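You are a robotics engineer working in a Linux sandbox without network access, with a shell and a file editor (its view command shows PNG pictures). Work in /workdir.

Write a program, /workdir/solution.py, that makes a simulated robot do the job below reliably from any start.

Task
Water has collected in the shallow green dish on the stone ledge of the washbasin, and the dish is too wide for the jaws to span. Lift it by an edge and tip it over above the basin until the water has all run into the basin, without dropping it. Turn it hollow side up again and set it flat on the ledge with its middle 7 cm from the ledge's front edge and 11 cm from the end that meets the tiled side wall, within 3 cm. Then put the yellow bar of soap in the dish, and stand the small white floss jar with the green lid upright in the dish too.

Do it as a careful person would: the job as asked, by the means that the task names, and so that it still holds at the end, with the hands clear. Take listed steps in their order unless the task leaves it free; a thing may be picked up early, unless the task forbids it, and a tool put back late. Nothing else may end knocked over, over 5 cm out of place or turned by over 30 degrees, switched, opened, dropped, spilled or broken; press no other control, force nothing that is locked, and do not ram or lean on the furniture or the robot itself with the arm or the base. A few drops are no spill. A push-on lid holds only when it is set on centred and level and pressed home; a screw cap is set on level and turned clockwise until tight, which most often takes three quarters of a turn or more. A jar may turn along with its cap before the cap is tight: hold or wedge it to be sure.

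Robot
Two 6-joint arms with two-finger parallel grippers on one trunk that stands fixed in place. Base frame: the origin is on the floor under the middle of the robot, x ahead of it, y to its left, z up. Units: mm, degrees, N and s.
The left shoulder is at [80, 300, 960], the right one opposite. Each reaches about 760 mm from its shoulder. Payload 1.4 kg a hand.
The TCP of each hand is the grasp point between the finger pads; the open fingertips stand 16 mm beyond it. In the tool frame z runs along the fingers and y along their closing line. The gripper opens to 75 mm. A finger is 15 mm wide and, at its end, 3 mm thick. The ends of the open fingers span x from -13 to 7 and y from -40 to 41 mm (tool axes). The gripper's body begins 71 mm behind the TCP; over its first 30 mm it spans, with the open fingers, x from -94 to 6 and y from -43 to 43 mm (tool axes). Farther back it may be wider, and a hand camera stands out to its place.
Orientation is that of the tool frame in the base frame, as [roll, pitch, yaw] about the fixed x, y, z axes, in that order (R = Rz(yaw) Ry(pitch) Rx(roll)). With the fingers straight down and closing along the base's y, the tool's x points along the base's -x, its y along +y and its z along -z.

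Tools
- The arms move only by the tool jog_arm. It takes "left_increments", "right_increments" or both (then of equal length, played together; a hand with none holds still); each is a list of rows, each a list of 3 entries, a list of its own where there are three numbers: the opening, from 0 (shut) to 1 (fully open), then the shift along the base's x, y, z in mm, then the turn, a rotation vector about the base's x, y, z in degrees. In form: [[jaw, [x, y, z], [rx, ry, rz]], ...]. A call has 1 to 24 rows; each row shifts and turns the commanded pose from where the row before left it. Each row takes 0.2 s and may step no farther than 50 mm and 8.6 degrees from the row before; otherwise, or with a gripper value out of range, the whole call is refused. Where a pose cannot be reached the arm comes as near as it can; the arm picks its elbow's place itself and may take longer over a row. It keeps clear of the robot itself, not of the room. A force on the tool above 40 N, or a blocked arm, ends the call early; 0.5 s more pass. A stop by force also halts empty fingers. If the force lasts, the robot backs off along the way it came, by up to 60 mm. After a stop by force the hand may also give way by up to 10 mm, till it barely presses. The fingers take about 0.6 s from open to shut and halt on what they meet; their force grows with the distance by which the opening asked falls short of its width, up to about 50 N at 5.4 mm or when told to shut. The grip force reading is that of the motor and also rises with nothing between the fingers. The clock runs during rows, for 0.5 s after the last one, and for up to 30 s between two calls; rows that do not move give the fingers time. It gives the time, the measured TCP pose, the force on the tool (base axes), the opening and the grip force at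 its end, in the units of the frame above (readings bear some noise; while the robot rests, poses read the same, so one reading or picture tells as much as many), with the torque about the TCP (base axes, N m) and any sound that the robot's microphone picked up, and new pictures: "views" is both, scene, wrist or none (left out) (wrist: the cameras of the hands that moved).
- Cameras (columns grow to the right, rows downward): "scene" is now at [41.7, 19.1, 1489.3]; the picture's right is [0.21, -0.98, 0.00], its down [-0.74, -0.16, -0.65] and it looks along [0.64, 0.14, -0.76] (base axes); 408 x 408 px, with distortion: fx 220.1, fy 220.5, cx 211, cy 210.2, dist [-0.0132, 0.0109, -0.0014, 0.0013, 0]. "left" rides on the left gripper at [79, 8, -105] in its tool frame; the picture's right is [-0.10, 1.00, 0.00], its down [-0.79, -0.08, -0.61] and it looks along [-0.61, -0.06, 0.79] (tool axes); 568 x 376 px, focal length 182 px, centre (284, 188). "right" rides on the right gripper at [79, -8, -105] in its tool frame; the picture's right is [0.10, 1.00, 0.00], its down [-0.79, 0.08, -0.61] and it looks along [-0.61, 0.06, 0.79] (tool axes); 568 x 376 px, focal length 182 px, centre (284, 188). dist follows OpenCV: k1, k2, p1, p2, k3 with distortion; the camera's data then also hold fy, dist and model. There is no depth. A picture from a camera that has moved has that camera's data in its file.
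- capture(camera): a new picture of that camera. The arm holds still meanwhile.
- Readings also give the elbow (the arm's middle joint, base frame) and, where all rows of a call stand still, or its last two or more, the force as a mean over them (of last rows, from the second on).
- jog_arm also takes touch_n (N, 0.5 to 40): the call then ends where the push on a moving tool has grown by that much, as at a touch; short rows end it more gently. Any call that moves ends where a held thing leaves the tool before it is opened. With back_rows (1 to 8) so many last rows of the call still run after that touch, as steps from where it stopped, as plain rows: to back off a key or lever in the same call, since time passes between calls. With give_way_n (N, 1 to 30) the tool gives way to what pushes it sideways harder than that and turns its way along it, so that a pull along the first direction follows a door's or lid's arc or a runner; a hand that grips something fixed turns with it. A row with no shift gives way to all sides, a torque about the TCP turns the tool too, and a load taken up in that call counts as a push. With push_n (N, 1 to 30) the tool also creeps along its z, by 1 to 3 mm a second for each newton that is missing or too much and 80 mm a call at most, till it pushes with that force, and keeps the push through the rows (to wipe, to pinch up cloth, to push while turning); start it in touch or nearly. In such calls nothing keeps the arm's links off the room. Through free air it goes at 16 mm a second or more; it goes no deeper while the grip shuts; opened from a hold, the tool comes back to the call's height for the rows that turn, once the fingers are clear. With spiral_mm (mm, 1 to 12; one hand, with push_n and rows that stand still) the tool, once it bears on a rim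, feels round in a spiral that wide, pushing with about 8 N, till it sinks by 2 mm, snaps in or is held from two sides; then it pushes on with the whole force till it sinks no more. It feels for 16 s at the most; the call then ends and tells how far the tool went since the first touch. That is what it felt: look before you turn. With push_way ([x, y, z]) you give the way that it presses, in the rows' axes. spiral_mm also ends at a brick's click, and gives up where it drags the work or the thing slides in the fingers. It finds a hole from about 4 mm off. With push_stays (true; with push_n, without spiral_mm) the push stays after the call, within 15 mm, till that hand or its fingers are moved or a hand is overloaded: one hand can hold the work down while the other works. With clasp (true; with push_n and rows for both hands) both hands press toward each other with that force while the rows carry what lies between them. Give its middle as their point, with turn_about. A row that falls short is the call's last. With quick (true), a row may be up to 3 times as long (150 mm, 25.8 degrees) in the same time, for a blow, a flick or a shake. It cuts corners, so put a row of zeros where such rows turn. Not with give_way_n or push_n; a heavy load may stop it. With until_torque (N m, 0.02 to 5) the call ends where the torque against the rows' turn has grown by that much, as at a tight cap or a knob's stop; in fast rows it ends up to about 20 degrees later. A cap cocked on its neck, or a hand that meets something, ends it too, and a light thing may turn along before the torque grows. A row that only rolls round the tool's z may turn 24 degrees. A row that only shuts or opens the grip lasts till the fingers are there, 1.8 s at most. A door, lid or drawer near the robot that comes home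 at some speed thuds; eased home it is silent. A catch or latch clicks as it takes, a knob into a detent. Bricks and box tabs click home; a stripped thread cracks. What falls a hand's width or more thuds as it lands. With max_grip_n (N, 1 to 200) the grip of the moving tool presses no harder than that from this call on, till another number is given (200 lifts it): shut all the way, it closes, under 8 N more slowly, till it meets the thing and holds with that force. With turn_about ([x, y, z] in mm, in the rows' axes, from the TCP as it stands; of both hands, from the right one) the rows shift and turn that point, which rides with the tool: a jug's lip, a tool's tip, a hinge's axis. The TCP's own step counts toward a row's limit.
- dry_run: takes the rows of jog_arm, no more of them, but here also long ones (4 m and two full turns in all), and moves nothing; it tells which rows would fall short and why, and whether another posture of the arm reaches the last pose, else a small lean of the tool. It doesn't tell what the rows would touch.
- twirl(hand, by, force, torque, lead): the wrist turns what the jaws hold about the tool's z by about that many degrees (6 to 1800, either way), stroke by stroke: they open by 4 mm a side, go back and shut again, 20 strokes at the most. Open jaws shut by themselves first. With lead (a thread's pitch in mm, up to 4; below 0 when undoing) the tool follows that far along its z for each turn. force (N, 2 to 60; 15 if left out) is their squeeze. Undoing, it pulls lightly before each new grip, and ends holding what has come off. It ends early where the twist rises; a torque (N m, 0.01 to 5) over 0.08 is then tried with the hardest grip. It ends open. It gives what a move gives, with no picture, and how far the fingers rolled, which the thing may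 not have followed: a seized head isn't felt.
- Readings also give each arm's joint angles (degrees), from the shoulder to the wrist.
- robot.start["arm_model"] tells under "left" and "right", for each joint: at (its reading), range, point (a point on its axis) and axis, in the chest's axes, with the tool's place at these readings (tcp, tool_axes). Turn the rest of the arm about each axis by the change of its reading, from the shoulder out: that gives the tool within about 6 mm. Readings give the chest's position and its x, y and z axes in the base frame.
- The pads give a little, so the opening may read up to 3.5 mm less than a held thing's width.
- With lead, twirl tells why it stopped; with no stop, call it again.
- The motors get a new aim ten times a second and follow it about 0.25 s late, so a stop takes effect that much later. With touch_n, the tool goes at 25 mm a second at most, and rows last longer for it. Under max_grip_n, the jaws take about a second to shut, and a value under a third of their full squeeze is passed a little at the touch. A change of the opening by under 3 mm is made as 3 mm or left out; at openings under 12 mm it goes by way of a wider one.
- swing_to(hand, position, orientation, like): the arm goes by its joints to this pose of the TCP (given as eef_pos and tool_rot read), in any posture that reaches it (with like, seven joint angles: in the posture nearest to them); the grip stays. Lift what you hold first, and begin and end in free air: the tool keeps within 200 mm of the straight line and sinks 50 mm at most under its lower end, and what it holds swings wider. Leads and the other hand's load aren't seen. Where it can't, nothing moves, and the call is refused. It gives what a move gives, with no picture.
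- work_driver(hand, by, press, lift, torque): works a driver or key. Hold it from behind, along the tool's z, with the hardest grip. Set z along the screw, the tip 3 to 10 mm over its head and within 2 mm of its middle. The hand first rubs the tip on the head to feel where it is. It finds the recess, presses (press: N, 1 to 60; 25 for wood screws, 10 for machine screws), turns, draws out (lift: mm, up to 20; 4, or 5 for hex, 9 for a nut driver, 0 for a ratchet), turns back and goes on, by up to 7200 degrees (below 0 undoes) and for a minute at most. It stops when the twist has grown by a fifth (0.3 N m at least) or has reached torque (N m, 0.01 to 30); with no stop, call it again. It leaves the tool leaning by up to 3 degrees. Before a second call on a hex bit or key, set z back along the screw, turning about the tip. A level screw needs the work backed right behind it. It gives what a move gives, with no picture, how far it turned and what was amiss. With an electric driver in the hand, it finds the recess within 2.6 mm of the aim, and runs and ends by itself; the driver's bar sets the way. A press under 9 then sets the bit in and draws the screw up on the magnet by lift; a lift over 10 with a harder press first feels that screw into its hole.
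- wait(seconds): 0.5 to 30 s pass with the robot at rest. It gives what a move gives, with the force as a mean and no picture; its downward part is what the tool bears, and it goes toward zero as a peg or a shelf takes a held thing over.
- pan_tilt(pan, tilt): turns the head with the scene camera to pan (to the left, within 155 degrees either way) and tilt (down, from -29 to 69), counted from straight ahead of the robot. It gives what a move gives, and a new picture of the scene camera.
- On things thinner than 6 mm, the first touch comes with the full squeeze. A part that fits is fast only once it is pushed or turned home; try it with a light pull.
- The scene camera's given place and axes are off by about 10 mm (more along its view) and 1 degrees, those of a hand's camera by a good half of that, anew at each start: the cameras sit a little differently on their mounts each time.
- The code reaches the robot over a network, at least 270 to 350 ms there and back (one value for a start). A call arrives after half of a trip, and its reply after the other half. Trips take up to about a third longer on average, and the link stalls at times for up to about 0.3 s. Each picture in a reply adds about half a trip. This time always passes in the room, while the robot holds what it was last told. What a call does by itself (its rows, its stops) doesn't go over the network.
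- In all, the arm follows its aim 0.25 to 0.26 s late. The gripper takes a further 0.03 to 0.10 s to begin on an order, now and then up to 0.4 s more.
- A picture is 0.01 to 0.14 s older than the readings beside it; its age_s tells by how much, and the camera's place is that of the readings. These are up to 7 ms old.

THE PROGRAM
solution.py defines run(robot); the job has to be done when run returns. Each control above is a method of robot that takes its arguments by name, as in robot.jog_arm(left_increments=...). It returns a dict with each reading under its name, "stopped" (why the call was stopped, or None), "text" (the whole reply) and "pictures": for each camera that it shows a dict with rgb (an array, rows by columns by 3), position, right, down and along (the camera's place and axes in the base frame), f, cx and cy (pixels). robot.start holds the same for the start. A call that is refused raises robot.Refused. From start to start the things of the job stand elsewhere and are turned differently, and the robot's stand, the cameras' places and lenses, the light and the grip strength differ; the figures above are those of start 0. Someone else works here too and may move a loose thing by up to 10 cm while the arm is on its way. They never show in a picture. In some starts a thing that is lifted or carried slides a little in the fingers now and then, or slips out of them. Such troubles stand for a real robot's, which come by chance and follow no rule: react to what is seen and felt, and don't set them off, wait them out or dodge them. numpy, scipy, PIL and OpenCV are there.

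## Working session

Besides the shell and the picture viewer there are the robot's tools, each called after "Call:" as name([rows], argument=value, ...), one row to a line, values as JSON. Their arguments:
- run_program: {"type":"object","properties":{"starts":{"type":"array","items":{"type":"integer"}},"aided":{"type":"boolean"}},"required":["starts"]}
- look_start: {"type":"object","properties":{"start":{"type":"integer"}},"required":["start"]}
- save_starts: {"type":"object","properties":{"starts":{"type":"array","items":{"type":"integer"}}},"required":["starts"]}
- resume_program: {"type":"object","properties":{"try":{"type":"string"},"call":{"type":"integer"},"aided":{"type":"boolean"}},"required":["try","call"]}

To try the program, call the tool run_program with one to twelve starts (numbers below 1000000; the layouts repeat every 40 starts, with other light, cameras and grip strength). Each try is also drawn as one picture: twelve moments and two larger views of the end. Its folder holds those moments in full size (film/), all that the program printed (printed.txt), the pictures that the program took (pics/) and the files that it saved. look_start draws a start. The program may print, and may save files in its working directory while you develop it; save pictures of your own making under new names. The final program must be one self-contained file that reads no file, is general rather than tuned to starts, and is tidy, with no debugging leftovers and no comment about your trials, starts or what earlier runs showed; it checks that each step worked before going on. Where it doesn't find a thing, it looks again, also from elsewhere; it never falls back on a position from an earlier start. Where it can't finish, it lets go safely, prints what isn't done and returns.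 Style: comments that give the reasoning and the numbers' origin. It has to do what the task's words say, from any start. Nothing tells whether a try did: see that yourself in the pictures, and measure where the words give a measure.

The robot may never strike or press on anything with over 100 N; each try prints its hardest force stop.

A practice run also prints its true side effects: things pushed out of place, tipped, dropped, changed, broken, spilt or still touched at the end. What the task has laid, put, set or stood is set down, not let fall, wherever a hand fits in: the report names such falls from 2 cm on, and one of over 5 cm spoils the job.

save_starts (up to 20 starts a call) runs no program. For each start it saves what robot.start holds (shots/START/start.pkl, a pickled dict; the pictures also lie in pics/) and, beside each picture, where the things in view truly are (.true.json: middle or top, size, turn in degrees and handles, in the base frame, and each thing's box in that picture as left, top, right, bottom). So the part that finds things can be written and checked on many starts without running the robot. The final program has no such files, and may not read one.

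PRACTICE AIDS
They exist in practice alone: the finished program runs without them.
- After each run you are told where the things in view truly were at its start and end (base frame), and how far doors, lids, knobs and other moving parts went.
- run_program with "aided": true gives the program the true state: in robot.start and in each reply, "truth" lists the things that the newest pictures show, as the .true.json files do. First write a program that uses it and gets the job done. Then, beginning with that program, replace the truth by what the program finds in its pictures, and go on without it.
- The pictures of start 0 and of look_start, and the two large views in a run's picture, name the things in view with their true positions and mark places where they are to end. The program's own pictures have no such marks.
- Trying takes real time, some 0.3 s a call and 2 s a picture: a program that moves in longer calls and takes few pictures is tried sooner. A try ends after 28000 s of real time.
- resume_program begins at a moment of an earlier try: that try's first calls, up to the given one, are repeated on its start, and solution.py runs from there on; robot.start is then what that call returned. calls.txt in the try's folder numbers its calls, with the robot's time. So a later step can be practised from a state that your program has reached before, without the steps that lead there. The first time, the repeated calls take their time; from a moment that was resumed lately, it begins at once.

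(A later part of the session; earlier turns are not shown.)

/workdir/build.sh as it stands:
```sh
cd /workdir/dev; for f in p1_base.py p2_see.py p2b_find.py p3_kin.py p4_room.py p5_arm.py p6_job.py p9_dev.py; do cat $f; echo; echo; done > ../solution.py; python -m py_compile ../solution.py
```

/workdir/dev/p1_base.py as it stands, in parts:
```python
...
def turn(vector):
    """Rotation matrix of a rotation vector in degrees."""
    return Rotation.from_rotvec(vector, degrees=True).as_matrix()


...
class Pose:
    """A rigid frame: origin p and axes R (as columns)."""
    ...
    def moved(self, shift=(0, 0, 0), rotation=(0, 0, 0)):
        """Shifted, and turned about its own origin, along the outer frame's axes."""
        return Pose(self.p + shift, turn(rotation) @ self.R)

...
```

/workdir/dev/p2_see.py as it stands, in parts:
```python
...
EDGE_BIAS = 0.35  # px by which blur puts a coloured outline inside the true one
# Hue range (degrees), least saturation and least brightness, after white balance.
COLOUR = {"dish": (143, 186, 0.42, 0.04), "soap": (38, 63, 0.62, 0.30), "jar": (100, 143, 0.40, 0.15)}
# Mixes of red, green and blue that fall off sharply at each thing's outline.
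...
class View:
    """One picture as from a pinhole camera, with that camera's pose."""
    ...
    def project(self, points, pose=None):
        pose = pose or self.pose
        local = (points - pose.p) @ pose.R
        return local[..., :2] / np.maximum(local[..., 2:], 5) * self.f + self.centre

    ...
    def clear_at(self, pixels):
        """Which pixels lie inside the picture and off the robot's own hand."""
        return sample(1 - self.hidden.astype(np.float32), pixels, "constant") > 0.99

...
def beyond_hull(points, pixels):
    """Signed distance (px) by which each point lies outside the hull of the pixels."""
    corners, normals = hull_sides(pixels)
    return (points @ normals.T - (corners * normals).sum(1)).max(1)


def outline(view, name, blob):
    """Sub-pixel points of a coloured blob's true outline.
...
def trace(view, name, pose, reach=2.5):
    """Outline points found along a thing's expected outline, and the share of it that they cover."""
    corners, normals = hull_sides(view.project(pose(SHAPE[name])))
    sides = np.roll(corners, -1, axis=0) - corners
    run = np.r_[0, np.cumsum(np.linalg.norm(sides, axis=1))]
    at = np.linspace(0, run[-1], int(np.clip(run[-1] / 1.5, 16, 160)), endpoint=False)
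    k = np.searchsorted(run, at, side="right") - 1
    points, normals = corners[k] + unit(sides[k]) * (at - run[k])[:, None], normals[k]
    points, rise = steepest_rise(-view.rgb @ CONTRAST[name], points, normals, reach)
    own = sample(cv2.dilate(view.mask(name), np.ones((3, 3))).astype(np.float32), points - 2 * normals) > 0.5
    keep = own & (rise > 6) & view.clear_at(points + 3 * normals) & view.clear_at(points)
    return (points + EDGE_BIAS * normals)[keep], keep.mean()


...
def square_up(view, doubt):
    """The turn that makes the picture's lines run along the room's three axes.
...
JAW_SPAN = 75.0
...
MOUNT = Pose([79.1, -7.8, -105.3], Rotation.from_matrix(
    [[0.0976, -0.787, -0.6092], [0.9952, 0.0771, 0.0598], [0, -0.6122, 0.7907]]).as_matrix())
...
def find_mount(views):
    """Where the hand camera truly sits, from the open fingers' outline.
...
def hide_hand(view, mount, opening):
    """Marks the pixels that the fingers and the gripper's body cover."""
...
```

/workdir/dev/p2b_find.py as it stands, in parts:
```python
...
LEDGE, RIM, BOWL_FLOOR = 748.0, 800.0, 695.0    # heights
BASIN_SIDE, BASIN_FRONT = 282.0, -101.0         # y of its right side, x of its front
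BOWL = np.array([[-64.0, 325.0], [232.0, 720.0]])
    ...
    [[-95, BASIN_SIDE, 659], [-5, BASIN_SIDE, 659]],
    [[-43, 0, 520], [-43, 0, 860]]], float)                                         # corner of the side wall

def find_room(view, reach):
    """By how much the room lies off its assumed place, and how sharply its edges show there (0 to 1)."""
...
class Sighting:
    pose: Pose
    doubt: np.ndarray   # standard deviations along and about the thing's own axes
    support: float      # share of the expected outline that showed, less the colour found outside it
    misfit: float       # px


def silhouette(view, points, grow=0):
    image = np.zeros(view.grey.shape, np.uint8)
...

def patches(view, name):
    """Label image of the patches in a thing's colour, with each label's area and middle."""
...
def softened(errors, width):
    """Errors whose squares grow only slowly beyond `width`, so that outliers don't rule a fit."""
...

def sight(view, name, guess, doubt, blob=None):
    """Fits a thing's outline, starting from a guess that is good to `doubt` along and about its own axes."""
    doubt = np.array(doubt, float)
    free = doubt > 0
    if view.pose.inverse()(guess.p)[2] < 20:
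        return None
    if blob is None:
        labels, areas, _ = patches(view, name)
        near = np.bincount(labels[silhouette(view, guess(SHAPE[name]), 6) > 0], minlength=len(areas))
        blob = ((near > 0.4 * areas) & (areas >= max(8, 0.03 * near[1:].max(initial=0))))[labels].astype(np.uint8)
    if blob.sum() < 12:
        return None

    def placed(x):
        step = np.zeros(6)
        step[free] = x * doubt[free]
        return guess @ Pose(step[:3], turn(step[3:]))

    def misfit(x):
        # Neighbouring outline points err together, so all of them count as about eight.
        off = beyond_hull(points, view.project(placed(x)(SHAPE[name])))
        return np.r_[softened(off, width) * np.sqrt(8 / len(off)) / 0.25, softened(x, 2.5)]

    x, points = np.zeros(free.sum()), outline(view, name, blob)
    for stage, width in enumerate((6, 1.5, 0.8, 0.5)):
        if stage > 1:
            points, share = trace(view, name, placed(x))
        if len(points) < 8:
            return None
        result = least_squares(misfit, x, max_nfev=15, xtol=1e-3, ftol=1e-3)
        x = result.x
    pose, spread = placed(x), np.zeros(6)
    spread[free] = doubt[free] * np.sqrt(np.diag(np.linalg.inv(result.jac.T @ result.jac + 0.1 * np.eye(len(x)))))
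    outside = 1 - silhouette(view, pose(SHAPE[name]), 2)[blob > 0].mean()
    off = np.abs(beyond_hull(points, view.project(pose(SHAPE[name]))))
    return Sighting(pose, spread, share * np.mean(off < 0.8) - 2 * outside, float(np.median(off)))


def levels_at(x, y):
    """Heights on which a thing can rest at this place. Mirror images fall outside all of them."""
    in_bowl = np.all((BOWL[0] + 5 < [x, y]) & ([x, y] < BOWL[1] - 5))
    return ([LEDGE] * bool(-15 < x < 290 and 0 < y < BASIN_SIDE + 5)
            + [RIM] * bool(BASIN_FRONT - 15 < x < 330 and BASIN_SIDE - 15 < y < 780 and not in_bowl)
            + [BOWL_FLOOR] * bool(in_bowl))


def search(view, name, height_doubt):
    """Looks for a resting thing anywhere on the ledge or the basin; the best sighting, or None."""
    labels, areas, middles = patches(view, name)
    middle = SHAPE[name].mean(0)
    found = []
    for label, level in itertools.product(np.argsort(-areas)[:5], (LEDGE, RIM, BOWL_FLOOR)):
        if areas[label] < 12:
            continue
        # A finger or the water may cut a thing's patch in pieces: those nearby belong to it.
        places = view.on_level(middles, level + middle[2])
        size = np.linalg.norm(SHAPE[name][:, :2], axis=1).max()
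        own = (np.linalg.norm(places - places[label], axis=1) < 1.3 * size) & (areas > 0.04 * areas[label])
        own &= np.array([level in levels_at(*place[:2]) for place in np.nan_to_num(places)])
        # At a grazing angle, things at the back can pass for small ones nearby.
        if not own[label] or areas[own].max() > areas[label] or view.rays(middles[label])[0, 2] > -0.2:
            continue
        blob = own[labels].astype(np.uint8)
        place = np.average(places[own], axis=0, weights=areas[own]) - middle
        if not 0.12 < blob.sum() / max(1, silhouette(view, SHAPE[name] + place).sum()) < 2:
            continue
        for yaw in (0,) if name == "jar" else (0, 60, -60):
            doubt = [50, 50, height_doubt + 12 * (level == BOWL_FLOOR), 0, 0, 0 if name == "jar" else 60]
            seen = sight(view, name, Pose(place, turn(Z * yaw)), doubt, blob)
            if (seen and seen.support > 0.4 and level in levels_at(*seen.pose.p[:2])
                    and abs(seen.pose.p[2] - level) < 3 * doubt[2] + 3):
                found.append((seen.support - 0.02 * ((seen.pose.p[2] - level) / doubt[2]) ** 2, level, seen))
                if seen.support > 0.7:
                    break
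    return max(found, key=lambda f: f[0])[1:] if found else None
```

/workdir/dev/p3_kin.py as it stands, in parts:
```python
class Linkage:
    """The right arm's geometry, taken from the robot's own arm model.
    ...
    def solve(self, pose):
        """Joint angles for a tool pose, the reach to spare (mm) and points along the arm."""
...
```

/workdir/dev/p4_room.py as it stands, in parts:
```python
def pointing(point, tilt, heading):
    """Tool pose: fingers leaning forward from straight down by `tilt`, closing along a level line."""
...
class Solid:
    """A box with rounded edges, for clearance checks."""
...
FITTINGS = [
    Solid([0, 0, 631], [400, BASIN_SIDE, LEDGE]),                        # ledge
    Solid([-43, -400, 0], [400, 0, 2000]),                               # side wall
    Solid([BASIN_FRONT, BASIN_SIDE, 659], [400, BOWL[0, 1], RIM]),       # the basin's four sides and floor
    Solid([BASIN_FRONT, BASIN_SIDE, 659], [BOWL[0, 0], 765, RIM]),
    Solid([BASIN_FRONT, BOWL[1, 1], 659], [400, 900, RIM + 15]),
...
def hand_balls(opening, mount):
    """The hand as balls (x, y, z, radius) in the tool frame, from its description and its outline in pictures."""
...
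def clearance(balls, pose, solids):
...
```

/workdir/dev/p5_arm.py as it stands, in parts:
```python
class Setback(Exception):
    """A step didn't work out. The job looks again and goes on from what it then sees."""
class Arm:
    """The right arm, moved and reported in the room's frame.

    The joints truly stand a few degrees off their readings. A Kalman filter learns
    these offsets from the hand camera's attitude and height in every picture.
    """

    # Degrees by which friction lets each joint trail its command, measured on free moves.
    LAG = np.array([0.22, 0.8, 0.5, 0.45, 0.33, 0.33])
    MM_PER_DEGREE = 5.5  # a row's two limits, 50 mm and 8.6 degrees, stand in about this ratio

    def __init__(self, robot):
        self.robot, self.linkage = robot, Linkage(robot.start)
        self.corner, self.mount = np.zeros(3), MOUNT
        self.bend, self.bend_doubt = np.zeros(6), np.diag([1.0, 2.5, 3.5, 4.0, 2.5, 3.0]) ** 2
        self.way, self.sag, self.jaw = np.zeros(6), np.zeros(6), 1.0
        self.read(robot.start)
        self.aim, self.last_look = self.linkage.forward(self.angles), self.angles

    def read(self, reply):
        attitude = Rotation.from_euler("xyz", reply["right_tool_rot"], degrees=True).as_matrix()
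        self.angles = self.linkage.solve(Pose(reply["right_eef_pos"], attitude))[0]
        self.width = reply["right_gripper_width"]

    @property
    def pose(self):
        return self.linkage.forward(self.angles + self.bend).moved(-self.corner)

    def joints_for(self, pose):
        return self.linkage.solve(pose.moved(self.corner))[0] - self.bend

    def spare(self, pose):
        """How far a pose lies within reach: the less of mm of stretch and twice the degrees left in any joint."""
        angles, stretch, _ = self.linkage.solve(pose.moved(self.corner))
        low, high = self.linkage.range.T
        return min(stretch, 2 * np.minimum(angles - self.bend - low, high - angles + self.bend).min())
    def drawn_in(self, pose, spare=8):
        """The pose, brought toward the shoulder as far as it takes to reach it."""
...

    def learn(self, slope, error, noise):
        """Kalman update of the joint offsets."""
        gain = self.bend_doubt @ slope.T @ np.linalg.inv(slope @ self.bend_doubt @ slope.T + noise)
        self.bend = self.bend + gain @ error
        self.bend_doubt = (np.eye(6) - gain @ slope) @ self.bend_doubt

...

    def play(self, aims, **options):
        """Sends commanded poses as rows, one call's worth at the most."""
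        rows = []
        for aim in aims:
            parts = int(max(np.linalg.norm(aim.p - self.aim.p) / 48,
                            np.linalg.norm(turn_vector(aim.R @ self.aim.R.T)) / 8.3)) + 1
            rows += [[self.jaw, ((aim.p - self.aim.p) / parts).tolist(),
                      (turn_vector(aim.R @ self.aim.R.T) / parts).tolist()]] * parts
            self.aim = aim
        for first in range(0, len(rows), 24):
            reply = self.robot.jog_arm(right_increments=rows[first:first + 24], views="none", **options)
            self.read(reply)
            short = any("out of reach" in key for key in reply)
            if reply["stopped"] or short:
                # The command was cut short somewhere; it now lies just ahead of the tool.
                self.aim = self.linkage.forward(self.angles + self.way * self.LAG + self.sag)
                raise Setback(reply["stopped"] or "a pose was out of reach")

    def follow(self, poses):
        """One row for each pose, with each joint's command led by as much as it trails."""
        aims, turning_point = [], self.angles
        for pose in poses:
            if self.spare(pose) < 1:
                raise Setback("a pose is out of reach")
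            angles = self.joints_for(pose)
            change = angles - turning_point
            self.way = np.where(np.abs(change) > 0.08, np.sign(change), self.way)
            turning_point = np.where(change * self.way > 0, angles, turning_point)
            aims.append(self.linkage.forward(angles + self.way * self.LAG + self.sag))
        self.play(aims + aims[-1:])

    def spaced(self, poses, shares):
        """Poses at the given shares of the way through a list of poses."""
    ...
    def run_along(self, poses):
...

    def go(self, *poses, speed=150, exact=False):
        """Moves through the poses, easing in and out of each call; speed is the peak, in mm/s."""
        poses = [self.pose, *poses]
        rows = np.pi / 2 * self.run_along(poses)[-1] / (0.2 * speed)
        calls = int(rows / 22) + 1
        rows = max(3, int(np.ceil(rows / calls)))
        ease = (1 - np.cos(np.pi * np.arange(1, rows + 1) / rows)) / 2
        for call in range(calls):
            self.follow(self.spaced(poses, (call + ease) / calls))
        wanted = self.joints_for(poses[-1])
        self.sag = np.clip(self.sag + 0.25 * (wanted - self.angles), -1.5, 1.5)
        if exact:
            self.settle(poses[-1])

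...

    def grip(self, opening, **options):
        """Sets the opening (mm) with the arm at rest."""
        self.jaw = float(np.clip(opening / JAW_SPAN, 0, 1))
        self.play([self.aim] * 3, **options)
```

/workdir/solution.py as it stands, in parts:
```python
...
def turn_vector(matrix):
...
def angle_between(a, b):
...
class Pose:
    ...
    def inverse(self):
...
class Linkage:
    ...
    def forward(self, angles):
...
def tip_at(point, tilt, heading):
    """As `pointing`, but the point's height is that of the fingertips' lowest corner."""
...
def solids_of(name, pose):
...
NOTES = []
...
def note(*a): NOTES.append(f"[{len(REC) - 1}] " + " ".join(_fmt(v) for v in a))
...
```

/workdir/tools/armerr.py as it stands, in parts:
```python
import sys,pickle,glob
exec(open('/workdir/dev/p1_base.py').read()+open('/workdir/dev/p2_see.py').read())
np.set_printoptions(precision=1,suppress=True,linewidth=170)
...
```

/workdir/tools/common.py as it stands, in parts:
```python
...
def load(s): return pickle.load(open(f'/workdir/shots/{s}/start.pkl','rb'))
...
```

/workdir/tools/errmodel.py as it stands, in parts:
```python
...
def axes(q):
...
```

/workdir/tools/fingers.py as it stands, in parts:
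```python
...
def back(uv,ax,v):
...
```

```bash
cd /workdir/tools; cat > t_pour.py <<'E'
from lib import *
K=Linkage(pickle.load(open('/workdir/shots/0/start.pkl','rb')))
def marg(pose,o):
    q,s,_=K.solve(pose.moved(np.r_[o,0])); return min(s,2*np.minimum(q-K.range[:,0],K.range[:,1]-q).min()),q
lip=np.array([-45,-76,25.]); hb=hand_balls(3,MOUNT)
db=np.array(list(itertools.product(np.linspace(-55,55,9),np.linspace(-80,80,13),(0,25),[0])))
solids=FITTINGS+[Solid([-101,278,800],[230,340,836]),Solid([-104,278,800],[-55,450,836])]
tips=[0,15,30,60,90,115]
for H,B in (([85,78,66,35,0,-18],[35,35,35,30,15,0]),([85,78,66,38,8,-15],[35,35,35,32,18,0])):
 for tilt,off in ((37,0),(43,0),(49,-20)):
  held=pointing([off,78.5,21],tilt,0)
  for o in ([560,-330],[560,-230],[610,-280],[610,-230]):
    for depth in range(85,30,-5):
        M=[];Zs=[];Q=[]
        for tip in range(0,116,5):
            h,b=np.interp(tip,tips,H),np.interp(tip,tips,B); R=turn(Z*h)@turn(tip*turn(-Z*b)@X)
            sh=np.clip((tip-40)/70,0,1); place=np.r_[BOWL[0]+(1-sh)*(depth+np.array([0,10]))+sh*np.array([80,120]),max(805,868-2*tip)]
            p=Pose(place-R@lip,R)
            for _ in range(8): p=p.moved(Z*max(0,20-min(clearance(hb,p@held,solids),clearance(db,p,solids))))
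            m,q=marg(p@held,o); M.append(m); Zs.append(p(lip)[2]); Q.append(q)
            if m<7: break
        if len(M)>21: break
    print(tilt,off,o,depth,len(M),np.array(M[::3]+M[-1:]).round(),np.array(Zs[::3]).round())
print(np.array(Q[::3]).round())
E
python t_pour.py
```

```text
37 0 [560, -330] 85 24 [24. 16. 25. 46. 72. 81. 47. 19.  6.] [881. 866. 851. 823. 805. 805. 805. 805.]
37 0 [560, -230] 40 24 [14.  8. 16. 31. 49. 57. 65. 43. 28.] [881. 877. 873. 865. 841. 805. 805. 805.]
37 0 [610, -280] 35 24 [24. 13. 18. 31. 47. 53. 58. 45. 23.] [881. 877. 875. 869. 847. 805. 805. 805.]
37 0 [610, -230] 35 1 [-11. -11.] [881.]
43 0 [560, -330] 85 24 [44. 39. 48. 66. 85. 69. 41. 19.  8.] [881. 866. 851. 823. 805. 805. 805. 805.]
43 0 [560, -230] 55 24 [15. 12. 22. 34. 47. 52. 60. 43. 29.] [881. 873. 865. 853. 827. 805. 805. 805.]
43 0 [610, -280] 55 24 [17. 10. 18. 30. 43. 47. 54. 46. 24.] [881. 873. 865. 853. 827. 805. 805. 805.]
43 0 [610, -230] 35 3 [11.  5.] [881.]
49 -20 [560, -330] 85 24 [ 78.  77.  89. 101.  69.  51.  31.  13.   5.] [881. 866. 851. 823. 805. 805. 805. 805.]
49 -20 [560, -230] 85 24 [11. 13. 23. 34. 43. 47. 56. 40. 30.] [881. 866. 851. 823. 805. 805. 805. 805.]
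49 -20 [610, -280] 85 24 [10.  9. 20. 31. 41. 45. 54. 44. 26.] [881. 866. 851. 823. 805. 805. 805. 805.]
49 -20 [610, -230] 60 24 [12. 11. 20. 28. 33. 30. 31. 33. 28.] [881. 871. 864. 849. 821. 805. 805. 805.]
37 0 [560, -330] 85 24 [24. 16. 25. 49. 77. 75. 42. 19.  9.] [881. 866. 851. 826. 805. 805. 805. 805.]
37 0 [560, -230] 40 24 [14.  8. 16. 34. 53. 61. 60. 44. 25.] [881. 877. 873. 865. 843. 805. 805. 805.]
37 0 [610, -280] 35 24 [24. 13. 18. 34. 51. 56. 57. 42. 20.] [881. 877. 875. 869. 849. 806. 805. 805.]
37 0 [610, -230] 35 1 [-11. -11.] [881.]
43 0 [560, -330] 85 24 [44. 39. 48. 68. 89. 63. 35. 18. 10.] [881. 866. 851. 826. 805. 805. 805. 805.]
43 0 [560, -230] 55 24 [15. 12. 22. 37. 52. 57. 57. 43. 26.] [881. 873. 865. 854. 831. 805. 805. 805.]
43 0 [610, -280] 55 24 [17. 10. 18. 32. 47. 50. 54. 46. 22.] [881. 873. 865. 854. 831. 805. 805. 805.]
43 0 [610, -230] 35 3 [11.  5.] [881.]
49 -20 [560, -330] 85 24 [ 78.  77.  89. 103.  64.  44.  23.  12.   7.] [881. 866. 851. 826. 805. 805. 805. 805.]
49 -20 [560, -230] 85 24 [11. 13. 23. 36. 48. 53. 51. 38. 28.] [881. 866. 851. 826. 805. 805. 805. 805.]
49 -20 [610, -280] 85 24 [10.  9. 20. 34. 46. 50. 54. 43. 23.] [881. 866. 851. 826. 805. 805. 805. 805.]
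49 -20 [610, -230] 60 24 [12. 11. 20. 31. 38. 35. 35. 32. 26.] [881. 871. 864. 850. 825. 805. 805. 805.]
[[ 47.  65.  38.  35.  62. -28.]
 [ 44.  65.  37.  27.  55. -11.]
 [ 43.  63.  46.   6.  56.  11.]
 [ 43.  63.  54. -16.  64.  32.]
 [ 43.  67.  58. -36.  77.  48.]
 [ 43.  72.  56. -46.  88.  62.]
 [ 42.  75.  56. -55. 100.  76.]
 [ 40.  79.  54. -59. 103.  93.]]
```

```bash
cd /workdir; python - <<'E'
s=open('dev/p2_see.py').read()
s=s.replace('"soap": (38, 63, 0.62, 0.30), "jar": (100, 143, 0.40, 0.15)','"soap": (38, 66, 0.62, 0.13), "jar": (100, 143, 0.40, 0.07)')
s=s.replace('''    keep = own & (rise > 6) & view.clear_at(points + 3 * normals) & view.clear_at(points)
    return (points + EDGE_BIAS * normals)[keep], keep.mean()
''','''    clear = view.clear_at(points + 3 * normals) & view.clear_at(points)
    keep = own & (rise > 4) & clear
    return (points + EDGE_BIAS * normals)[keep], keep.mean() / max(clear.mean(), 0.6)
''').replace("and the share of it that they cover.","and the share of its visible part that they cover.")
open('dev/p2_see.py','w').write(s)

s=open('dev/p2b_find.py').read()
a=s.index('def sight('); b=s.index('def levels_at')
s=s[:a]+'''def sight(view, name, guess, doubt, blob=None):
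    """Fits a thing's outline, starting from a guess that is good to `doubt` along and about its own axes.

    Without a blob, the outline is sought where the guess puts it, and else round the colour found there.
    """
    doubt = np.array(doubt, float)
    free = doubt > 0

    def placed(x):
        step = np.zeros(6)
        step[free] = x * doubt[free]
        return guess @ Pose(step[:3], turn(step[3:]))

    def beyond(x, points):
        return beyond_hull(points, view.project(placed(x)(SHAPE[name])))

    def misfit(x, points, width):
        # Outline points are good to 0.25 px, but neighbours err together, so all of them count as eight.
        return np.r_[softened(beyond(x, points), width) * np.sqrt(8 / len(points)) / 0.25, softened(x, 2.5)]

    def fitted(points):
        x = np.zeros(free.sum())
        for stage, width in enumerate((6, 1.5, 0.8, 0.5)):
            if stage > 1:
                points, share = trace(view, name, placed(x))
            if len(points) < 8:
                return None
            result = least_squares(misfit, x, args=(points, width), max_nfev=15, xtol=1e-3, ftol=1e-3)
            x = result.x
        spread = np.zeros(6)
        spread[free] = doubt[free] * np.sqrt(np.diag(np.linalg.inv(result.jac.T @ result.jac + 0.1 * np.eye(len(x)))))
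        return Sighting(placed(x), spread, share * np.mean(np.abs(beyond(x, points)) < 0.8))

    if view.pose.inverse()(guess.p)[2] < 20:
        return None
    near = None
    if blob is None:
        near = fitted(trace(view, name, guess, 4)[0])
        if near and near.support > 0.8:
            return near
        labels, areas, _ = patches(view, name)
        shared = np.bincount(labels[silhouette(view, guess(SHAPE[name]), 6) > 0], minlength=len(areas))
        blob = (shared > 0.4 * areas) & (areas >= max(8, 0.03 * shared[1:].max(initial=0)))
        blob = blob[labels].astype(np.uint8)
    far = fitted(outline(view, name, blob)) if blob.sum() >= 12 else None
    if far:
        far.support -= 1 - silhouette(view, far.pose(SHAPE[name]), 2)[blob > 0].mean()
    return far if far and (not near or far.support > near.support + 0.05) else near


'''+s[b:]
s=s.replace("    misfit: float       # px\n","").replace("less the colour found outside it","less that of its colour found outside it")
s=s.replace("seen.support > 0.4 and level","seen.support > 0.5 and level").replace("if seen.support > 0.7:","if seen.support > 0.8:")
s=s.replace('''[[-43, 0, 520], [-43, 0, 860]]], float)                                         # corner of the side wall''','''[[-43, 0, 520], [-43, 0, 860]]], float) + [3, 0, 0]   # corner of the side wall''')
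open('dev/p2b_find.py','w').write(s)

s=open('dev/p5_arm.py').read()
a=s.index('    # Degrees by which friction'); b=s.index('    def read(self')
s=s[:a]+'''    # Degrees by which friction lets each joint trail its command, and by which the arm's
    # weight holds it off; both fitted to free moves.
    LAG = np.array([0.17, 0.81, 0.38, 0.23, 0.26, 0.25])
    SAG = np.array([0, -0.14, 0.05, -0.13, 0.04, 0])
    MM_PER_DEGREE = 5.5  # a row's two limits, 50 mm and 8.6 degrees, stand in about this ratio

    def __init__(self, robot):
        self.robot, self.linkage, self.mount = robot, Linkage(robot.start), MOUNT
        # The filter's state: six joint offsets, then the room's origin in the base frame.
        self.state, self.doubt = np.zeros(8), np.diag([1.0, 2.5, 3.5, 4.0, 2.5, 3.0, 50, 50]) ** 2
        self.way, self.jaw = np.zeros(6), 1.0
        self.lead = np.zeros(3)     # mm by which the command has to lead beyond that, mostly for a load
        self.read(robot.start)
        self.aim, self.last_look = self.linkage.forward(self.angles), self.angles

    @property
    def bend(self):
        return self.state[:6]

    @property
    def corner(self):
        return np.r_[self.state[6:], 0]

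'''+s[b:]
s=s.replace('''    @property
    def pose(self):
        return self.linkage.forward(self.angles + self.bend).moved(-self.corner)
''','''    def pose_at(self, angles):
        return self.linkage.forward(angles + self.bend).moved(-self.corner)

    @property
    def pose(self):
        return self.pose_at(self.angles)
''')
a=s.index('    def learn(self'); b=s.index('    def play(self')
s=s[:a]+'''    def slope(self, angles, point):
        """How a point that rides with the tool shifts, and how the tool turns, with the filter's state."""
        jacobian = self.linkage.jacobian(angles + self.bend)
        jacobian[:3] += np.radians(np.cross(jacobian[3:].T, point - self.pose_at(angles).p)).T
        return np.c_[jacobian, -np.eye(6, 2)]

    def learn(self, slope, error, noise):
        gain = self.doubt @ slope.T @ np.linalg.inv(slope @ self.doubt @ slope.T + noise)
        self.state = self.state + gain @ error
        self.doubt = (np.eye(8) - gain @ slope) @ self.doubt

    def place(self, view, angles):
        """Gives a hand picture its true pose, and learns from how the room's lines run in it."""
        # Posture and load change the offsets a little from one look to the next.
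        self.doubt = self.doubt + np.diag(np.r_[0.06 ** 2 + (0.01 * (angles - self.last_look)) ** 2, 0, 0])
        self.last_look = angles
        view.pose = self.pose_at(angles) @ self.mount
        slope = self.slope(angles, view.pose.p)[3:]
        doubt = np.sqrt(np.diag(slope @ self.doubt @ slope.T).max())
        vector, information = square_up(view, np.clip(1.5 * doubt, 0.8, 4))
        self.learn(slope, vector, 4 * np.linalg.inv(information + 1e-3 * np.eye(3)) + 0.2 ** 2 * np.eye(3))
        view.pose = self.pose_at(angles) @ self.mount

    def aim_for(self, angles):
        return self.linkage.forward(angles + self.way * self.LAG + self.SAG).moved(self.lead)

'''+s[b:]
s=s.replace("self.aim = self.linkage.forward(self.angles + self.way * self.LAG + self.sag)","self.aim = self.aim_for(self.angles)")
s=s.replace("aims.append(self.linkage.forward(angles + self.way * self.LAG + self.sag))","aims.append(self.aim_for(angles))")
a=s.index('    def go(self'); b=s.index('    def grip(self')
s=s[:a]+'''    def go(self, *poses, speed=150, free=True):
        """Moves through the poses, easing in and out of each call; speed is the peak, in mm/s."""
        poses = [self.pose, *poses]
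        rows = np.pi / 2 * self.run_along(poses)[-1] / (0.2 * speed)
        calls = int(rows / 22) + 1
        rows = max(3, int(np.ceil(rows / calls)))
        ease = (1 - np.cos(np.pi * np.arange(1, rows + 1) / rows)) / 2
        for call in range(calls):
            self.follow(self.spaced(poses, (call + ease) / calls))
        if free:
            self.lead = self.lead + 0.3 * np.clip(poses[-1].p - self.pose.p, -8, 8)

    def nudge(self, shift, rotation=(0, 0, 0)):
        """Steps the command itself, which leaves the joints' slack as it is."""
        self.play([self.aim.moved(np.multiply(shift, share), np.multiply(rotation, share)) for share in (0.5, 1, 1)])

    def lower_to(self, pose):
        """Comes down onto a pose in shrinking steps, so that the shoulder never has to reverse through its slack."""
        self.go(pose.moved(Z * 30), pose.moved(Z * 9), speed=70)
        for _ in range(3):
            error, twist = pose.p - self.pose.p, turn_vector(pose.R @ self.pose.R.T)
            if error[2] > -2 and np.linalg.norm(pose.R.T[1] @ error) < 2:
                break
            self.nudge([*error[:2], min(0, 0.9 * error[2])], twist)

    def touch_down(self, height):
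        """Lowers what is held until it stops following. The arm is so soft that this presses with 2 or 3 N."""
        for _ in range(7):
            before = self.pose.p[2]
            self.nudge(-5 * Z)
            if before - self.pose.p[2] < 2 and self.pose.p[2] < height + 8:
                return

'''+s[b:]
open('dev/p5_arm.py','w').write(s)
E
cat > dev/p6_job.py <<'E'
DISH_GOAL = Pose([70, 110, LEDGE])   # from the task: 7 cm from the front edge, 11 cm from the wall
DISH_FLOOR = 3.0
# Places in the dish: the soap lies across its left half, the jar stands in the right one.
SPOT = {"soap": Pose([0, 31, DISH_FLOOR]), "jar": Pose([0, -36, DISH_FLOOR])}
WIDTH = {"dish": 3, "soap": 52, "jar": 33}      # between the pads
DROOP = {"dish": 8, "soap": 6, "jar": 2.5}      # mm by which each load was seen to pull the hand down
# Hand poses from which the ledge, the basin's rim and its bowl are seen past the fingers.
LOOKOUTS = {"ledge": pointing([-30, 150, 905], 28, 3), "rim": pointing([-30, 270, 925], 35, 28),
            "near rim": pointing([-110, 250, 935], 18, 40), "bowl": pointing([-70, 400, 940], 30, 50)}
# The room that the soap or the jar may take up on the rim, wherever someone has put them meanwhile.
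ON_THE_RIM = [Solid([BASIN_FRONT, 278, RIM], [230, 340, RIM + 36]),
              Solid([BASIN_FRONT - 3, 278, RIM], [-55, 470, RIM + 36])]


def squared(pose):
    """The same upright box, named so that its yaw lies within 90 degrees of zero."""
    return Pose(pose.p, turn(Z * ((pose.yaw + 90) % 180 - 90)))


def behind_walls(view, dish):
    """A copy of a picture in which the dish's walls that face the camera count as hiding what is in it."""
    view = copy.copy(view)
    corners = np.array([[-55, -80], [55, -80], [55, 80], [-55, 80]])
    eye = dish.inverse()(view.pose.p)[:2]
    for a, b in zip(corners, np.roll(corners, -1, axis=0)):
        if (eye - (a + b) / 2) @ (a + b) > 0:
            wall = np.array([[*(end * inset), z] for end in (a, b) for z in (0, 25) for inset in (1, 0.94)])
            view.hidden = view.hidden | silhouette(view, dish(wall))
    return view


class Job:
    def __init__(self, robot):
        self.robot, self.arm = robot, Arm(robot)
        self.things = {}                    # where each thing was last seen
        self.held = self.in_hand = self.as_taken = None
        self.emptied = False

    # ---- seeing

    def picture(self):
        return View(self.robot.capture(camera="right")["pictures"]["right"])

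    def look(self, *names, seek=(), room=False, shot=None):
        """Takes a hand picture and returns which of the named things show in it.

        They are looked for where they were, and those in `seek` everywhere else too.
        """
        arm = self.arm
        view, angles = shot or (self.picture(), arm.angles)
        bare = copy.copy(view)
        view.pose = arm.mount
        hide_hand(view, arm.mount, arm.width)
        if self.held:
            view.hidden = view.hidden | silhouette(view, self.in_hand(SHAPE[self.held]), 3)
        arm.place(view, angles)
        camera = bare.pose = view.pose
        slope = arm.slope(angles, camera.p)[2]
        height_doubt = np.sqrt(slope @ arm.doubt @ slope + 2 ** 2)
        found = {}
        for name in (name for name in SHAPE if name in names and name != self.held):
            # The camera looks out from between the fingers, so they can't hide what they straddle.
            astride = name in self.things and arm.pose_at(angles).inverse()(self.things[name].p)[2] < 45
            part = bare if astride and name != "dish" else view
            if name != "dish" and "dish" in self.things and self.held != "dish":
                part = behind_walls(part, found["dish"][1].pose if "dish" in found else self.things["dish"])
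            result = self.track(part, name, height_doubt) or (name in seek and search(part, name, height_doubt))
            note(name, result and (result[0], result[1].pose.p, result[1].pose.yaw, result[1].support, result[1].doubt))
            if result:
                found[name] = result

        def corrected(pose):
            return arm.pose_at(angles) @ arm.mount @ camera.inverse() @ pose

        # The things rest on known heights, which tells the camera's own.
        for name, (level, seen) in found.items():
            point = corrected(seen.pose).p
            if level != BOWL_FLOOR and seen.support > 0.65 and not self.in_dish(name, point):
                arm.learn(arm.slope(angles, point)[2:3], np.array([level - point[2]]), 4 * seen.doubt[2] ** 2 + 1)
        if room:
            view.pose = corrected(camera)
            shift, sharpness = find_room(view, 16)
            note("room", shift, sharpness)
            if sharpness > 0.3:
                arm.learn(arm.slope(angles, np.array([0, 150, LEDGE]))[:2], -shift[:2], 3 ** 2 * np.eye(2))
        for name, (_, seen) in found.items():
            self.things[name] = squared(corrected(seen.pose))
        self.view, view.pose = view, corrected(camera)
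        note("look", arm.pose.p, "bend", arm.state, {n: (self.things[n].p, self.things[n].yaw, found[n][1].support) for n in found})
        return set(found)

    def track(self, view, name, height_doubt):
        """Refits a thing near where it was; its level and sighting, or None."""
        if name not in self.things:
            return None
        before = self.things[name]
        level = min(levels_at(*before.p[:2]) or [LEDGE], key=lambda z: abs(z - before.p[2]))
        level += DISH_FLOOR * self.in_dish(name, before.p)
        guess = Pose([*before.p[:2], level], before.R)
        seen = sight(view, name, guess, [10, 10, height_doubt, 0, 0, 0 if name == "jar" else 8])
        if seen and seen.support > 0.5 and abs(seen.pose.p[2] - level) < 3 * height_doubt + 3:
            return level, seen
        return None

    def in_dish(self, name, point):
        if name == "dish" or "dish" not in self.things or self.held == "dish":
            return False
        x, y, z = self.things["dish"].inverse()(point)
        return bool(abs(x) < 52 and abs(y) < 77 and z < 12)

    def check_hold(self):
        """Measures how the held thing sits in the fingers."""
        view, name = self.picture(), self.held
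        view.pose = self.arm.mount
        # The pads fix its side-to-side place; it can slide, and swivel, between them.
        doubt = {"dish": [2, 1, 1.5, 1, 0.8, 0.5], "soap": [3, 1, 1.5, 1, 2, 0.5], "jar": [1.5, 1, 1.5, 1, 2, 0]}
        seen = sight(view, name, self.as_taken, doubt[name])
        if seen:
            d = self.as_taken.inverse() @ seen.pose
            note("hold", name, d.p, turn_vector(d.R), seen.support, self.arm.width)
        if seen and seen.support > 0.5:
            self.in_hand = seen.pose

    def find(self, name):
        """Looks for a thing from one lookout after another, the likeliest first."""
        place = self.things[name].p if name in self.things else DISH_GOAL.p
        for pose in sorted(LOOKOUTS.values(), key=lambda pose: np.linalg.norm(pose([0, 0, 160]) - place)):
            self.travel(self.arm.drawn_in(pose), JAW_SPAN)
            if name in self.look(*SHAPE, seek=SHAPE, room=True):
                return self.things[name]
        self.things.pop(name, None)
        raise Setback(f"the {name} is not to be seen")

    def get_bearings(self):
        """Parks the left hand, then measures the camera's mount and finds the room."""
        start, arm = self.robot.start, self.arm
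        aside = (np.array([270, 450, 950]) - start["left_eef_pos"]) / 6
        self.robot.jog_arm(left_increments=[[1.0, aside.tolist(), [0, 0, 0]]] * 6, views="none")
        shots = [(View(start["pictures"]["right"]), arm.angles)]
        # These poses lie well above the basin and short of the side wall.
        for pose in (pointing([370, -160, 930], 10, 10), pointing([430, -70, 930], 12, 20),
                     pointing([490, -120, 920], 22, 3)):
            arm.go(pose, speed=200)
            shots.append((self.picture(), arm.angles))
        arm.mount, misfit = find_mount([view for view, _ in shots])
        note("mount", arm.mount.p - MOUNT.p, misfit)
        shifts = []
        arm.state[6:] = [570, -280]     # the middle of the search
        for view, angles in shots[1:]:
            hide_hand(view, arm.mount, JAW_SPAN)
            arm.place(view, angles)
            shifts.append(find_room(view, 120))
        note("room", shifts)
        arm.state[6:] += np.median([shift for shift, _ in shifts], axis=0)[:2]
        for shot in shots[2:]:
            self.look(*SHAPE, seek=SHAPE, room=True, shot=shot)

    # ---- moving

    def obstacles(self, *but):
        things = [solid for name, pose in self.things.items() if name not in (*but, self.held)
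                  for solid in solids_of(name, pose)]
        return FITTINGS + things + ON_THE_RIM * (self.held == "dish")

    def balls(self, opening):
        """The hand with what it holds."""
        balls = hand_balls(opening, self.arm.mount)
        if self.held:
            x, y, top = SHAPE[self.held].max(0)
            grid = np.array(list(itertools.product(np.linspace(-x, x, 9), np.linspace(-y, y, 11), (0, top))))
            balls = np.vstack([balls, np.c_[self.in_hand(grid), np.zeros(len(grid))]])
        return balls

    def travel(self, goal, opening=None, speed=170):
        """Goes to a pose, straight if that is clear and else up and over."""
        arm, here = self.arm, self.arm.pose
        balls, solids = self.balls(max(arm.width, opening or 0)), self.obstacles()
        wanted = min(15, clearance(balls, here, solids) - 1, clearance(balls, goal, solids) - 1)
        best = None
        for rise in (None, 0, 20, 45, 80):
            via = [] if rise is None else [arm.drawn_in(Pose([*pose.p[:2], max(here.p[2], goal.p[2]) + rise], pose.R))
                                           for pose in (here, goal)]
            steps = arm.spaced([here, *via, goal], np.linspace(0, 1, 41)[1:])
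            if min(arm.spare(pose) for pose in steps) > 2:
                free = min(clearance(balls, pose, solids) for pose in steps)
                if best is None or free > best[0]:
                    best = free, via
                if free >= wanted:
                    break
        note("travel", rise, wanted, best and best[0])
        if best is None or best[0] < min(wanted, 3):
            raise Setback("no clear way for the hand")
        if opening is not None:
            arm.jaw = opening / JAW_SPAN
        arm.go(*best[1], goal, speed=speed)

    def tool_for(self, thing):
        """The tool pose that puts the held thing at a pose."""
        return thing @ self.in_hand.inverse()

    def choose(self, name, grips, opening):
        """The best of some (penalty, tool pose in the thing's frame): in reach, and clear of all around."""
        balls, others = self.balls(opening), self.obstacles(name)
        own, tips = solids_of(name, Pose()), balls[:, 2] > -8
        best = None
        for penalty, grip in sorted(grips, key=lambda g: g[0]):
            pose = self.things[name] @ grip
            spare = self.arm.spare(pose)
            if spare > 6 and (best is None or 19 - penalty > best[0]):
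                around, astride = clearance(balls[~tips], pose, others), clearance(balls, grip, own)
                if min(around - 2, astride, clearance(balls[tips], pose, others)) > 2:
                    score = min(spare, 20) / 4 + min(around, 15) * 0.4 + min(astride, 8) - penalty
                    if best is None or score > best[0]:
                        best = score, grip, spare, around, astride
        note("choose", name, best and (best[0], best[1].p, 180 - best[1].lean, best[1].yaw, best[2:]))
        return best and best[1]

    def reach_for(self, name, grips, opening):
        """Brings the open fingers onto a thing, looking again on the way. Returns False if no grip suits."""
        arm = self.arm
        for _ in range(5):
            grip = self.choose(name, grips, opening)
            if grip is None:
                return False
            before = self.things[name]
            self.travel(arm.drawn_in((before @ grip).moved(Z * 42), 4), opening)
            if name not in self.look(*SHAPE, seek=[name]):
                raise Setback(f"the {name} is no longer where it was")
            now = self.things[name]
            if np.linalg.norm(now.p - before.p) < 9 and angle_between(now.R[0], before.R[0]) < 5:
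                arm.lower_to(now @ grip)
                note("off", (now @ grip).R.T @ (arm.pose.p - (now @ grip).p), arm.pose.p[2] - (now @ grip).p[2])
                self.look(name)
                miss = arm.pose.p - (self.things[name] @ grip).p
                note("miss", miss)
                return True
        raise Setback(f"the {name} doesn't stay put")

    def take(self, name):
        """Shuts the fingers on a thing; they pull it square and to their middle."""
        arm = self.arm
        arm.grip(0, max_grip_n=45)
        note("grip", arm.width)
        if not max(0.8, WIDTH[name] - 5) < arm.width < WIDTH[name] + 4:
            raise Setback(f"the fingers closed to {arm.width:.0f} mm on the {name}")
        tool, thing = arm.pose, self.things[name]
        square = turn(Z * ((tool.yaw + 270) % 180 - 90))
        offset = square.T @ (tool.p - thing.p) if name == "jar" else thing.inverse()(tool.p)
        offset[1] = 78.5 if name == "dish" else 0
        self.held, self.in_hand = name, tool.inverse() @ Pose(tool.p - square @ offset, square)
        self.as_taken = self.in_hand
        self.lead_unladen = arm.lead
        arm.lead = arm.lead + DROOP[name] * np.array([0.4, 0.15, 1])

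    def set_down(self, goal, opening):
        """Lowers the held thing onto its place, lets go and lifts the hand off."""
        arm, name = self.arm, self.held
        arm.lower_to(self.tool_for(goal.moved(Z * 3)))
        arm.touch_down(self.tool_for(goal).p[2])
        self.things[name] = arm.pose @ self.in_hand
        note("down", self.things[name].p - goal.p)
        self.held, arm.lead = None, self.lead_unladen
        arm.grip(opening)
        arm.go(arm.drawn_in(arm.pose.moved(Z * 45)), speed=70)

    # ---- the dish

    def drag_dish(self):
        """Slides the dish, by fingers hooked inside it, to where its left wall can be pinched."""
        arm, dish = self.arm, self.things["dish"]
        depths = [(tilt / 10 + z, tilt, z) for tilt in range(36, 64, 4) for z in (11, 14)]
        if dish.p[0] > 105 or abs(dish.yaw) > 15:
            # Two fingers, well apart, pull the front wall and keep it square.
            way, opening, goal = -X, JAW_SPAN, Pose([75, np.clip(dish.p[1], 95, 190), LEDGE])
            grips = [(cost, tip_at([-50 + (25 - z) * np.tan(np.radians(tilt)), y, z], tilt, 0))
                     for cost, tilt, z in depths for y in (-10, 0, 10)]
        else:
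            # The back of one finger pulls the right wall. The hand's body keeps it from going nearer the side wall.
            way, opening, goal = -Y, 0, Pose([dish.p[0], 135, LEDGE])
            grips = [(cost, tip_at([0, -62, z], tilt, 0)) for cost, tilt, z in depths]
        if not self.reach_for("dish", grips, opening):
            raise Setback("the dish is out of reach")
        hook = self.things["dish"].inverse() @ arm.pose
        # The fingers first cross the gap to the wall that they pull.
        balls, walls = self.balls(opening), solids_of("dish", Pose())[1:]
        gap = next((d for d in range(40) if clearance(balls, hook.moved(way * d), walls) < 0.8), 0)
        end = goal @ hook.moved(way * gap)
        arm.go(end, speed=45, free=False)
        # The dish's friction holds the soft arm back.
        arm.nudge(way * np.clip((end.p - arm.pose.p) @ way, 0, 18))
        note("drag", gap, goal.p, arm.pose.p - end.p)
        self.things["dish"] = goal
        arm.go(arm.pose.moved(-5 * way), arm.pose.moved(45 * Z - 5 * way), speed=70)

    def lift_dish(self):
        """Pinches the dish's left wall and lifts it a little, level."""
        arm = self.arm
        # A flat hand reaches farther, but the camera has to stay above the rim to see how the dish lies.
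        grips = [(abs(tilt - 47) / 4 + abs(x + 10) / 8 + max(0, 36 - grip(arm.mount.p)[2]) / 2, grip)
                 for tilt in range(38, 53, 3) for x in (0, -10, -20) for grip in [tip_at([x, 78.5, 6.5], tilt, 0)]]
        for _ in range(5):
            if self.reach_for("dish", grips, 27):
                break
            self.drag_dish()
            self.find("dish")
        else:
            raise Setback("the dish's edge can't be reached")
        self.take("dish")
        dish = arm.pose @ self.in_hand
        # It comes away from the side wall as it rises.
        arm.go(arm.drawn_in(arm.pose.moved([0, np.clip(100 - dish.p[1], 0, 12), 18])), speed=40)
        self.check_hold()

    def pouring_poses(self):
        """Tool poses that tip the dish from level to past upright, about its near right corner.

        The dish reaches out from the hand, so it starts headed far left to get that corner
        over the bowl, and swings back as it tips to spare the wrist. The corner goes as deep
        into the bowl as the arm reaches, and as low as clears the rim and what stands on it.
        """
        lip, tips = np.array([-45, -76, 25]), [0, 15, 30, 60, 90, 115]
        headings, slants = [85, 78, 66, 38, 8, -15], [35, 35, 35, 32, 18, 0]
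        balls, solids = self.balls(3), self.obstacles()
        for depth in range(85, 30, -5):
            poses = []
            for tip in range(0, 116, 5):
                R = turn(Z * np.interp(tip, tips, headings)) @ turn(tip * turn(-Z * np.interp(tip, tips, slants)) @ X)
                inward = [np.interp(tip, [40, 110], ends) for ends in ([depth, 80], [depth + 10, 120])]
                pose = self.tool_for(Pose(np.r_[BOWL[0] + inward, max(805, 868 - 2 * tip)] - R @ lip, R))
                for _ in range(8):
                    pose = pose.moved(Z * max(0, 18 - clearance(balls, pose, solids)))
                if self.arm.spare(pose) < 7:
                    break
                poses.append(pose)
            if len(poses) > 100 / 5:
                note("pour", depth, len(poses), np.array([(p @ self.in_hand)(lip)[2] for p in poses[::3]]))
                return poses
        raise Setback("the dish can't be tipped over the bowl")

    def empty_dish(self):
        arm = self.arm
        self.lift_dish()
        dish = arm.pose @ self.in_hand
        level = Pose([min(dish.p[0], 80), dish.p[1], 858], turn(Z * dish.yaw))
        arm.go(arm.drawn_in(self.tool_for(Pose(dish.p + 30 * Z, level.R))), arm.drawn_in(self.tool_for(level)), speed=80)
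        self.check_hold()
        self.travel(self.pouring_poses()[0], speed=100)
        self.check_hold()
        poses = self.pouring_poses()
        arm.go(*poses[:7], speed=50)
        arm.go(*poses[7:13], speed=80)
        arm.go(*poses[13:], speed=110)
        self.arm.read(self.robot.wait(seconds=3))
        self.check_hold()
        note("tipped", (arm.pose @ self.in_hand).lean)
        self.emptied = (arm.pose @ self.in_hand).lean > 95
        arm.go(*poses[-2::-1], speed=190)
        self.check_hold()
        self.place_dish()

    def place_dish(self):
        self.travel(self.tool_for(DISH_GOAL.moved(Z * 110)))
        self.arm.go(self.tool_for(DISH_GOAL.moved(Z * 35)), speed=100)
        self.check_hold()
        self.set_down(DISH_GOAL, 25)

    # ---- the soap and the jar

    def soap_grips(self):
        """Grips across the soap's width. A skewed one keeps the camera off the rim and the jar,
        and the soap then turns square between the pads."""
        balls, soap = self.balls(JAW_SPAN), solids_of("soap", Pose())
        left, right = (balls[(balls[:, 2] > -60) & (side * balls[:, 1] > 0)] for side in (1, -1))
        grips = []
        for tilt, skew, x in itertools.product(range(30, 68, 4), range(-35, 36, 5), (0, -8, -16, -23)):
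            grip = tip_at([x, 0, 5], tilt, skew)
            grip = grip @ Pose(Y * (clearance(right, grip, soap) - clearance(left, grip, soap)) / 2)
            grips.append((tilt / 12 + abs(skew) / 6 + abs(x) / 8, grip))
        return grips

    def put_in(self, name):
        arm = self.arm
        if name == "soap":
            opening, grips = JAW_SPAN, self.soap_grips()
        else:
            opening = 62
            grips = [(abs(tilt - 38) / 5 + abs(heading - 15) / 20, tip_at([0, 0, 7], tilt, heading))
                     for tilt in range(26, 60, 4) for heading in range(-15, 65, 10)]
        if not self.reach_for(name, grips, opening):
            raise Setback(f"the {name} can't be reached")
        self.take(name)
        arm.go(arm.drawn_in(arm.pose.moved(Z * 18), 4), speed=50)
        self.check_hold()
        self.travel(self.tool_for((self.things["dish"] @ SPOT[name]).moved(Z * 40)), speed=130)
        if "dish" not in self.look("dish", seek=["dish"]):
            raise Setback("the dish is no longer where it was")
        self.check_hold()
        self.set_down(self.things["dish"] @ SPOT[name], WIDTH[name] + 13)


def run(robot):
    job = Job(robot)
    job.get_bearings()
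    job.find("dish")
    job.empty_dish()
    job.find("dish")
    job.find("soap")
    job.put_in("soap")
    job.find("jar")
    job.put_in("jar")
    job.find("dish")
E
sh build.sh
cat > tools/t_grips.py <<'E'
import sys; src=open('/workdir/solution.py').read(); exec(src)
import time
LAY=pickle.load(open('/workdir/tools/lay.pkl','rb'))
class R: start=pickle.load(open('/workdir/shots/0/start.pkl','rb'))
job=Job(R()); t=time.time(); G=job.soap_grips(); print(time.time()-t)
for s,L in LAY.items():
    job.arm.state[6:]=L['o']
    job.things={'soap':squared(Pose([*L['soap'][0],800],turn(Z*L['soap'][1]))),'jar':Pose([*L['jar'][0],800]),'dish':DISH_GOAL}
    t=time.time(); job.choose('soap',G,75); print(s,NOTES[-1][17:],round(time.time()-t,1))
E
cd tools; python t_grips.py
```

```text
0.05357861518859863
0 (11.48 [ 0.3 -1.1 19.4] 50.00 15.00 (28.84 16.01 7.15)) 0.2
1 (8.96 [-22.4  -2.2  18.8] 54.00 15.00 (19.86 14.69 8.20)) 0.1
2 (8.97 [-15.7  -1.3  18.2] 58.00 15.00 (24.23 15.87 7.31)) 0.1
3 (11.72 [-7.8 -0.9 19.9] 46.00 10.00 (17.52 14.61 9.09)) 0.1
4 (8.24 [ 0.2 -0.9 18.8] 54.00 15.00 (13.28 12.52 6.91)) 0.2
5 (12.95 [ 0.1 -0.8 19.4] 50.00 10.00 (24.85 14.45 8.97)) 0.1
6 (11.36 [-23.    0.   18.8] 54.00 -0.00 (18.93 17.14 11.50)) 0.1
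7 (13.26 [ 0.2 -0.9 20.4] 42.00 10.00 (22.06 13.56 9.22)) 0.1
8 (9.12 [-22.4  -2.2  19.4] 50.00 15.00 (18.64 19.00 8.24)) 0.1
9 (-0.84 [-20.   -5.3  16.7] 66.00 30.00 (16.68 11.88 3.61)) 0.1
10 (12.62 [-23.    0.   20.4] 42.00 -0.00 (33.01 17.28 11.50)) 0.1
11 (7.53 [-22.4  -2.2  18.8] 54.00 15.00 (19.86 11.10 8.20)) 0.1
12 (12.16 [ 0.1 -0.8 19.4] 50.00 10.00 (24.85 12.47 8.97)) 0.1
13 (12.95 [ 0.1 -0.8 19.4] 50.00 10.00 (24.85 14.45 8.97)) 0.1
14 (9.26 [-7.8 -0.9 18.8] 54.00 15.00 (19.58 13.63 6.91)) 0.1
15 (9.26 [-7.8 -0.9 18.8] 54.00 15.00 (19.58 13.63 6.91)) 0.2
16 (10.61 [-15.9  -0.8  18.8] 54.00 10.00 (23.54 14.44 8.91)) 0.2
17 (10.50 [-23.    0.   19.4] 50.00 -0.00 (21.90 11.34 11.50)) 0.2
18 (9.26 [-7.8 -0.9 18.8] 54.00 15.00 (19.58 13.63 6.91)) 0.2
19 (3.80 [-21.   -4.2  16.7] 66.00 25.00 (20.99 18.33 5.34)) 0.1
20 (12.95 [ 0.1 -0.8 19.4] 50.00 10.00 (24.85 14.45 8.97)) 0.1
21 (6.69 [-21.9  -3.1  19.4] 50.00 20.00 (16.80 15.21 6.87)) 0.2
22 (15.17 [ 0.   0.  19.9] 46.00 -0.00 (32.59 23.05 11.50)) 0.1
23 (8.96 [-22.4  -2.2  18.8] 54.00 15.00 (19.86 14.69 8.20)) 0.1
24 (10.64 [-15.9  -0.8  18.8] 54.00 10.00 (27.75 14.51 8.91)) 0.1
25 (16.50 [ 0.   0.  21.3] 30.00 -0.00 (21.16 29.29 11.50)) 0.1
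26 (12.95 [ 0.1 -0.8 19.4] 50.00 10.00 (24.85 14.45 8.97)) 0.1
27 (12.95 [ 0.1 -0.8 19.4] 50.00 10.00 (24.85 14.45 8.97)) 0.1
28 (3.31 [-21.   -4.2  18.8] 54.00 25.00 (15.82 13.95 5.32)) 0.1
29 (10.36 [ 0.2 -0.9 18.8] 54.00 15.00 (23.43 13.63 6.91)) 0.2
30 (15.83 [ 0.   0.  20.8] 38.00 -0.00 (28.75 27.60 11.50)) 0.1
31 (8.96 [-22.4  -2.2  18.8] 54.00 15.00 (19.86 14.69 8.20)) 0.2
32 (7.85 [ 0.4 -1.  18.8] 54.00 20.00 (22.87 18.75 4.69)) 0.2
33 (8.05 [-22.4  -2.2  19.4] 50.00 15.00 (14.65 14.83 8.24)) 0.2
34 (16.17 [ 0.  0. 21.] 34.00 -0.00 (27.53 17.04 11.50)) 0.1
35 (8.96 [-22.4  -2.2  18.8] 54.00 15.00 (19.86 14.69 8.20)) 0.1
36 (12.95 [ 0.1 -0.8 19.4] 50.00 10.00 (24.85 14.45 8.97)) 0.1
37 (7.57 [-21.9  -3.   20.4] 42.00 20.00 (22.11 13.19 7.00)) 0.2
38 (6.03 [-21.8  -3.2  16.7] 66.00 20.00 (19.54 16.62 6.85)) 0.1
39 (9.12 [-22.4  -2.2  19.4] 50.00 15.00 (18.64 15.73 8.24)) 0.1
```

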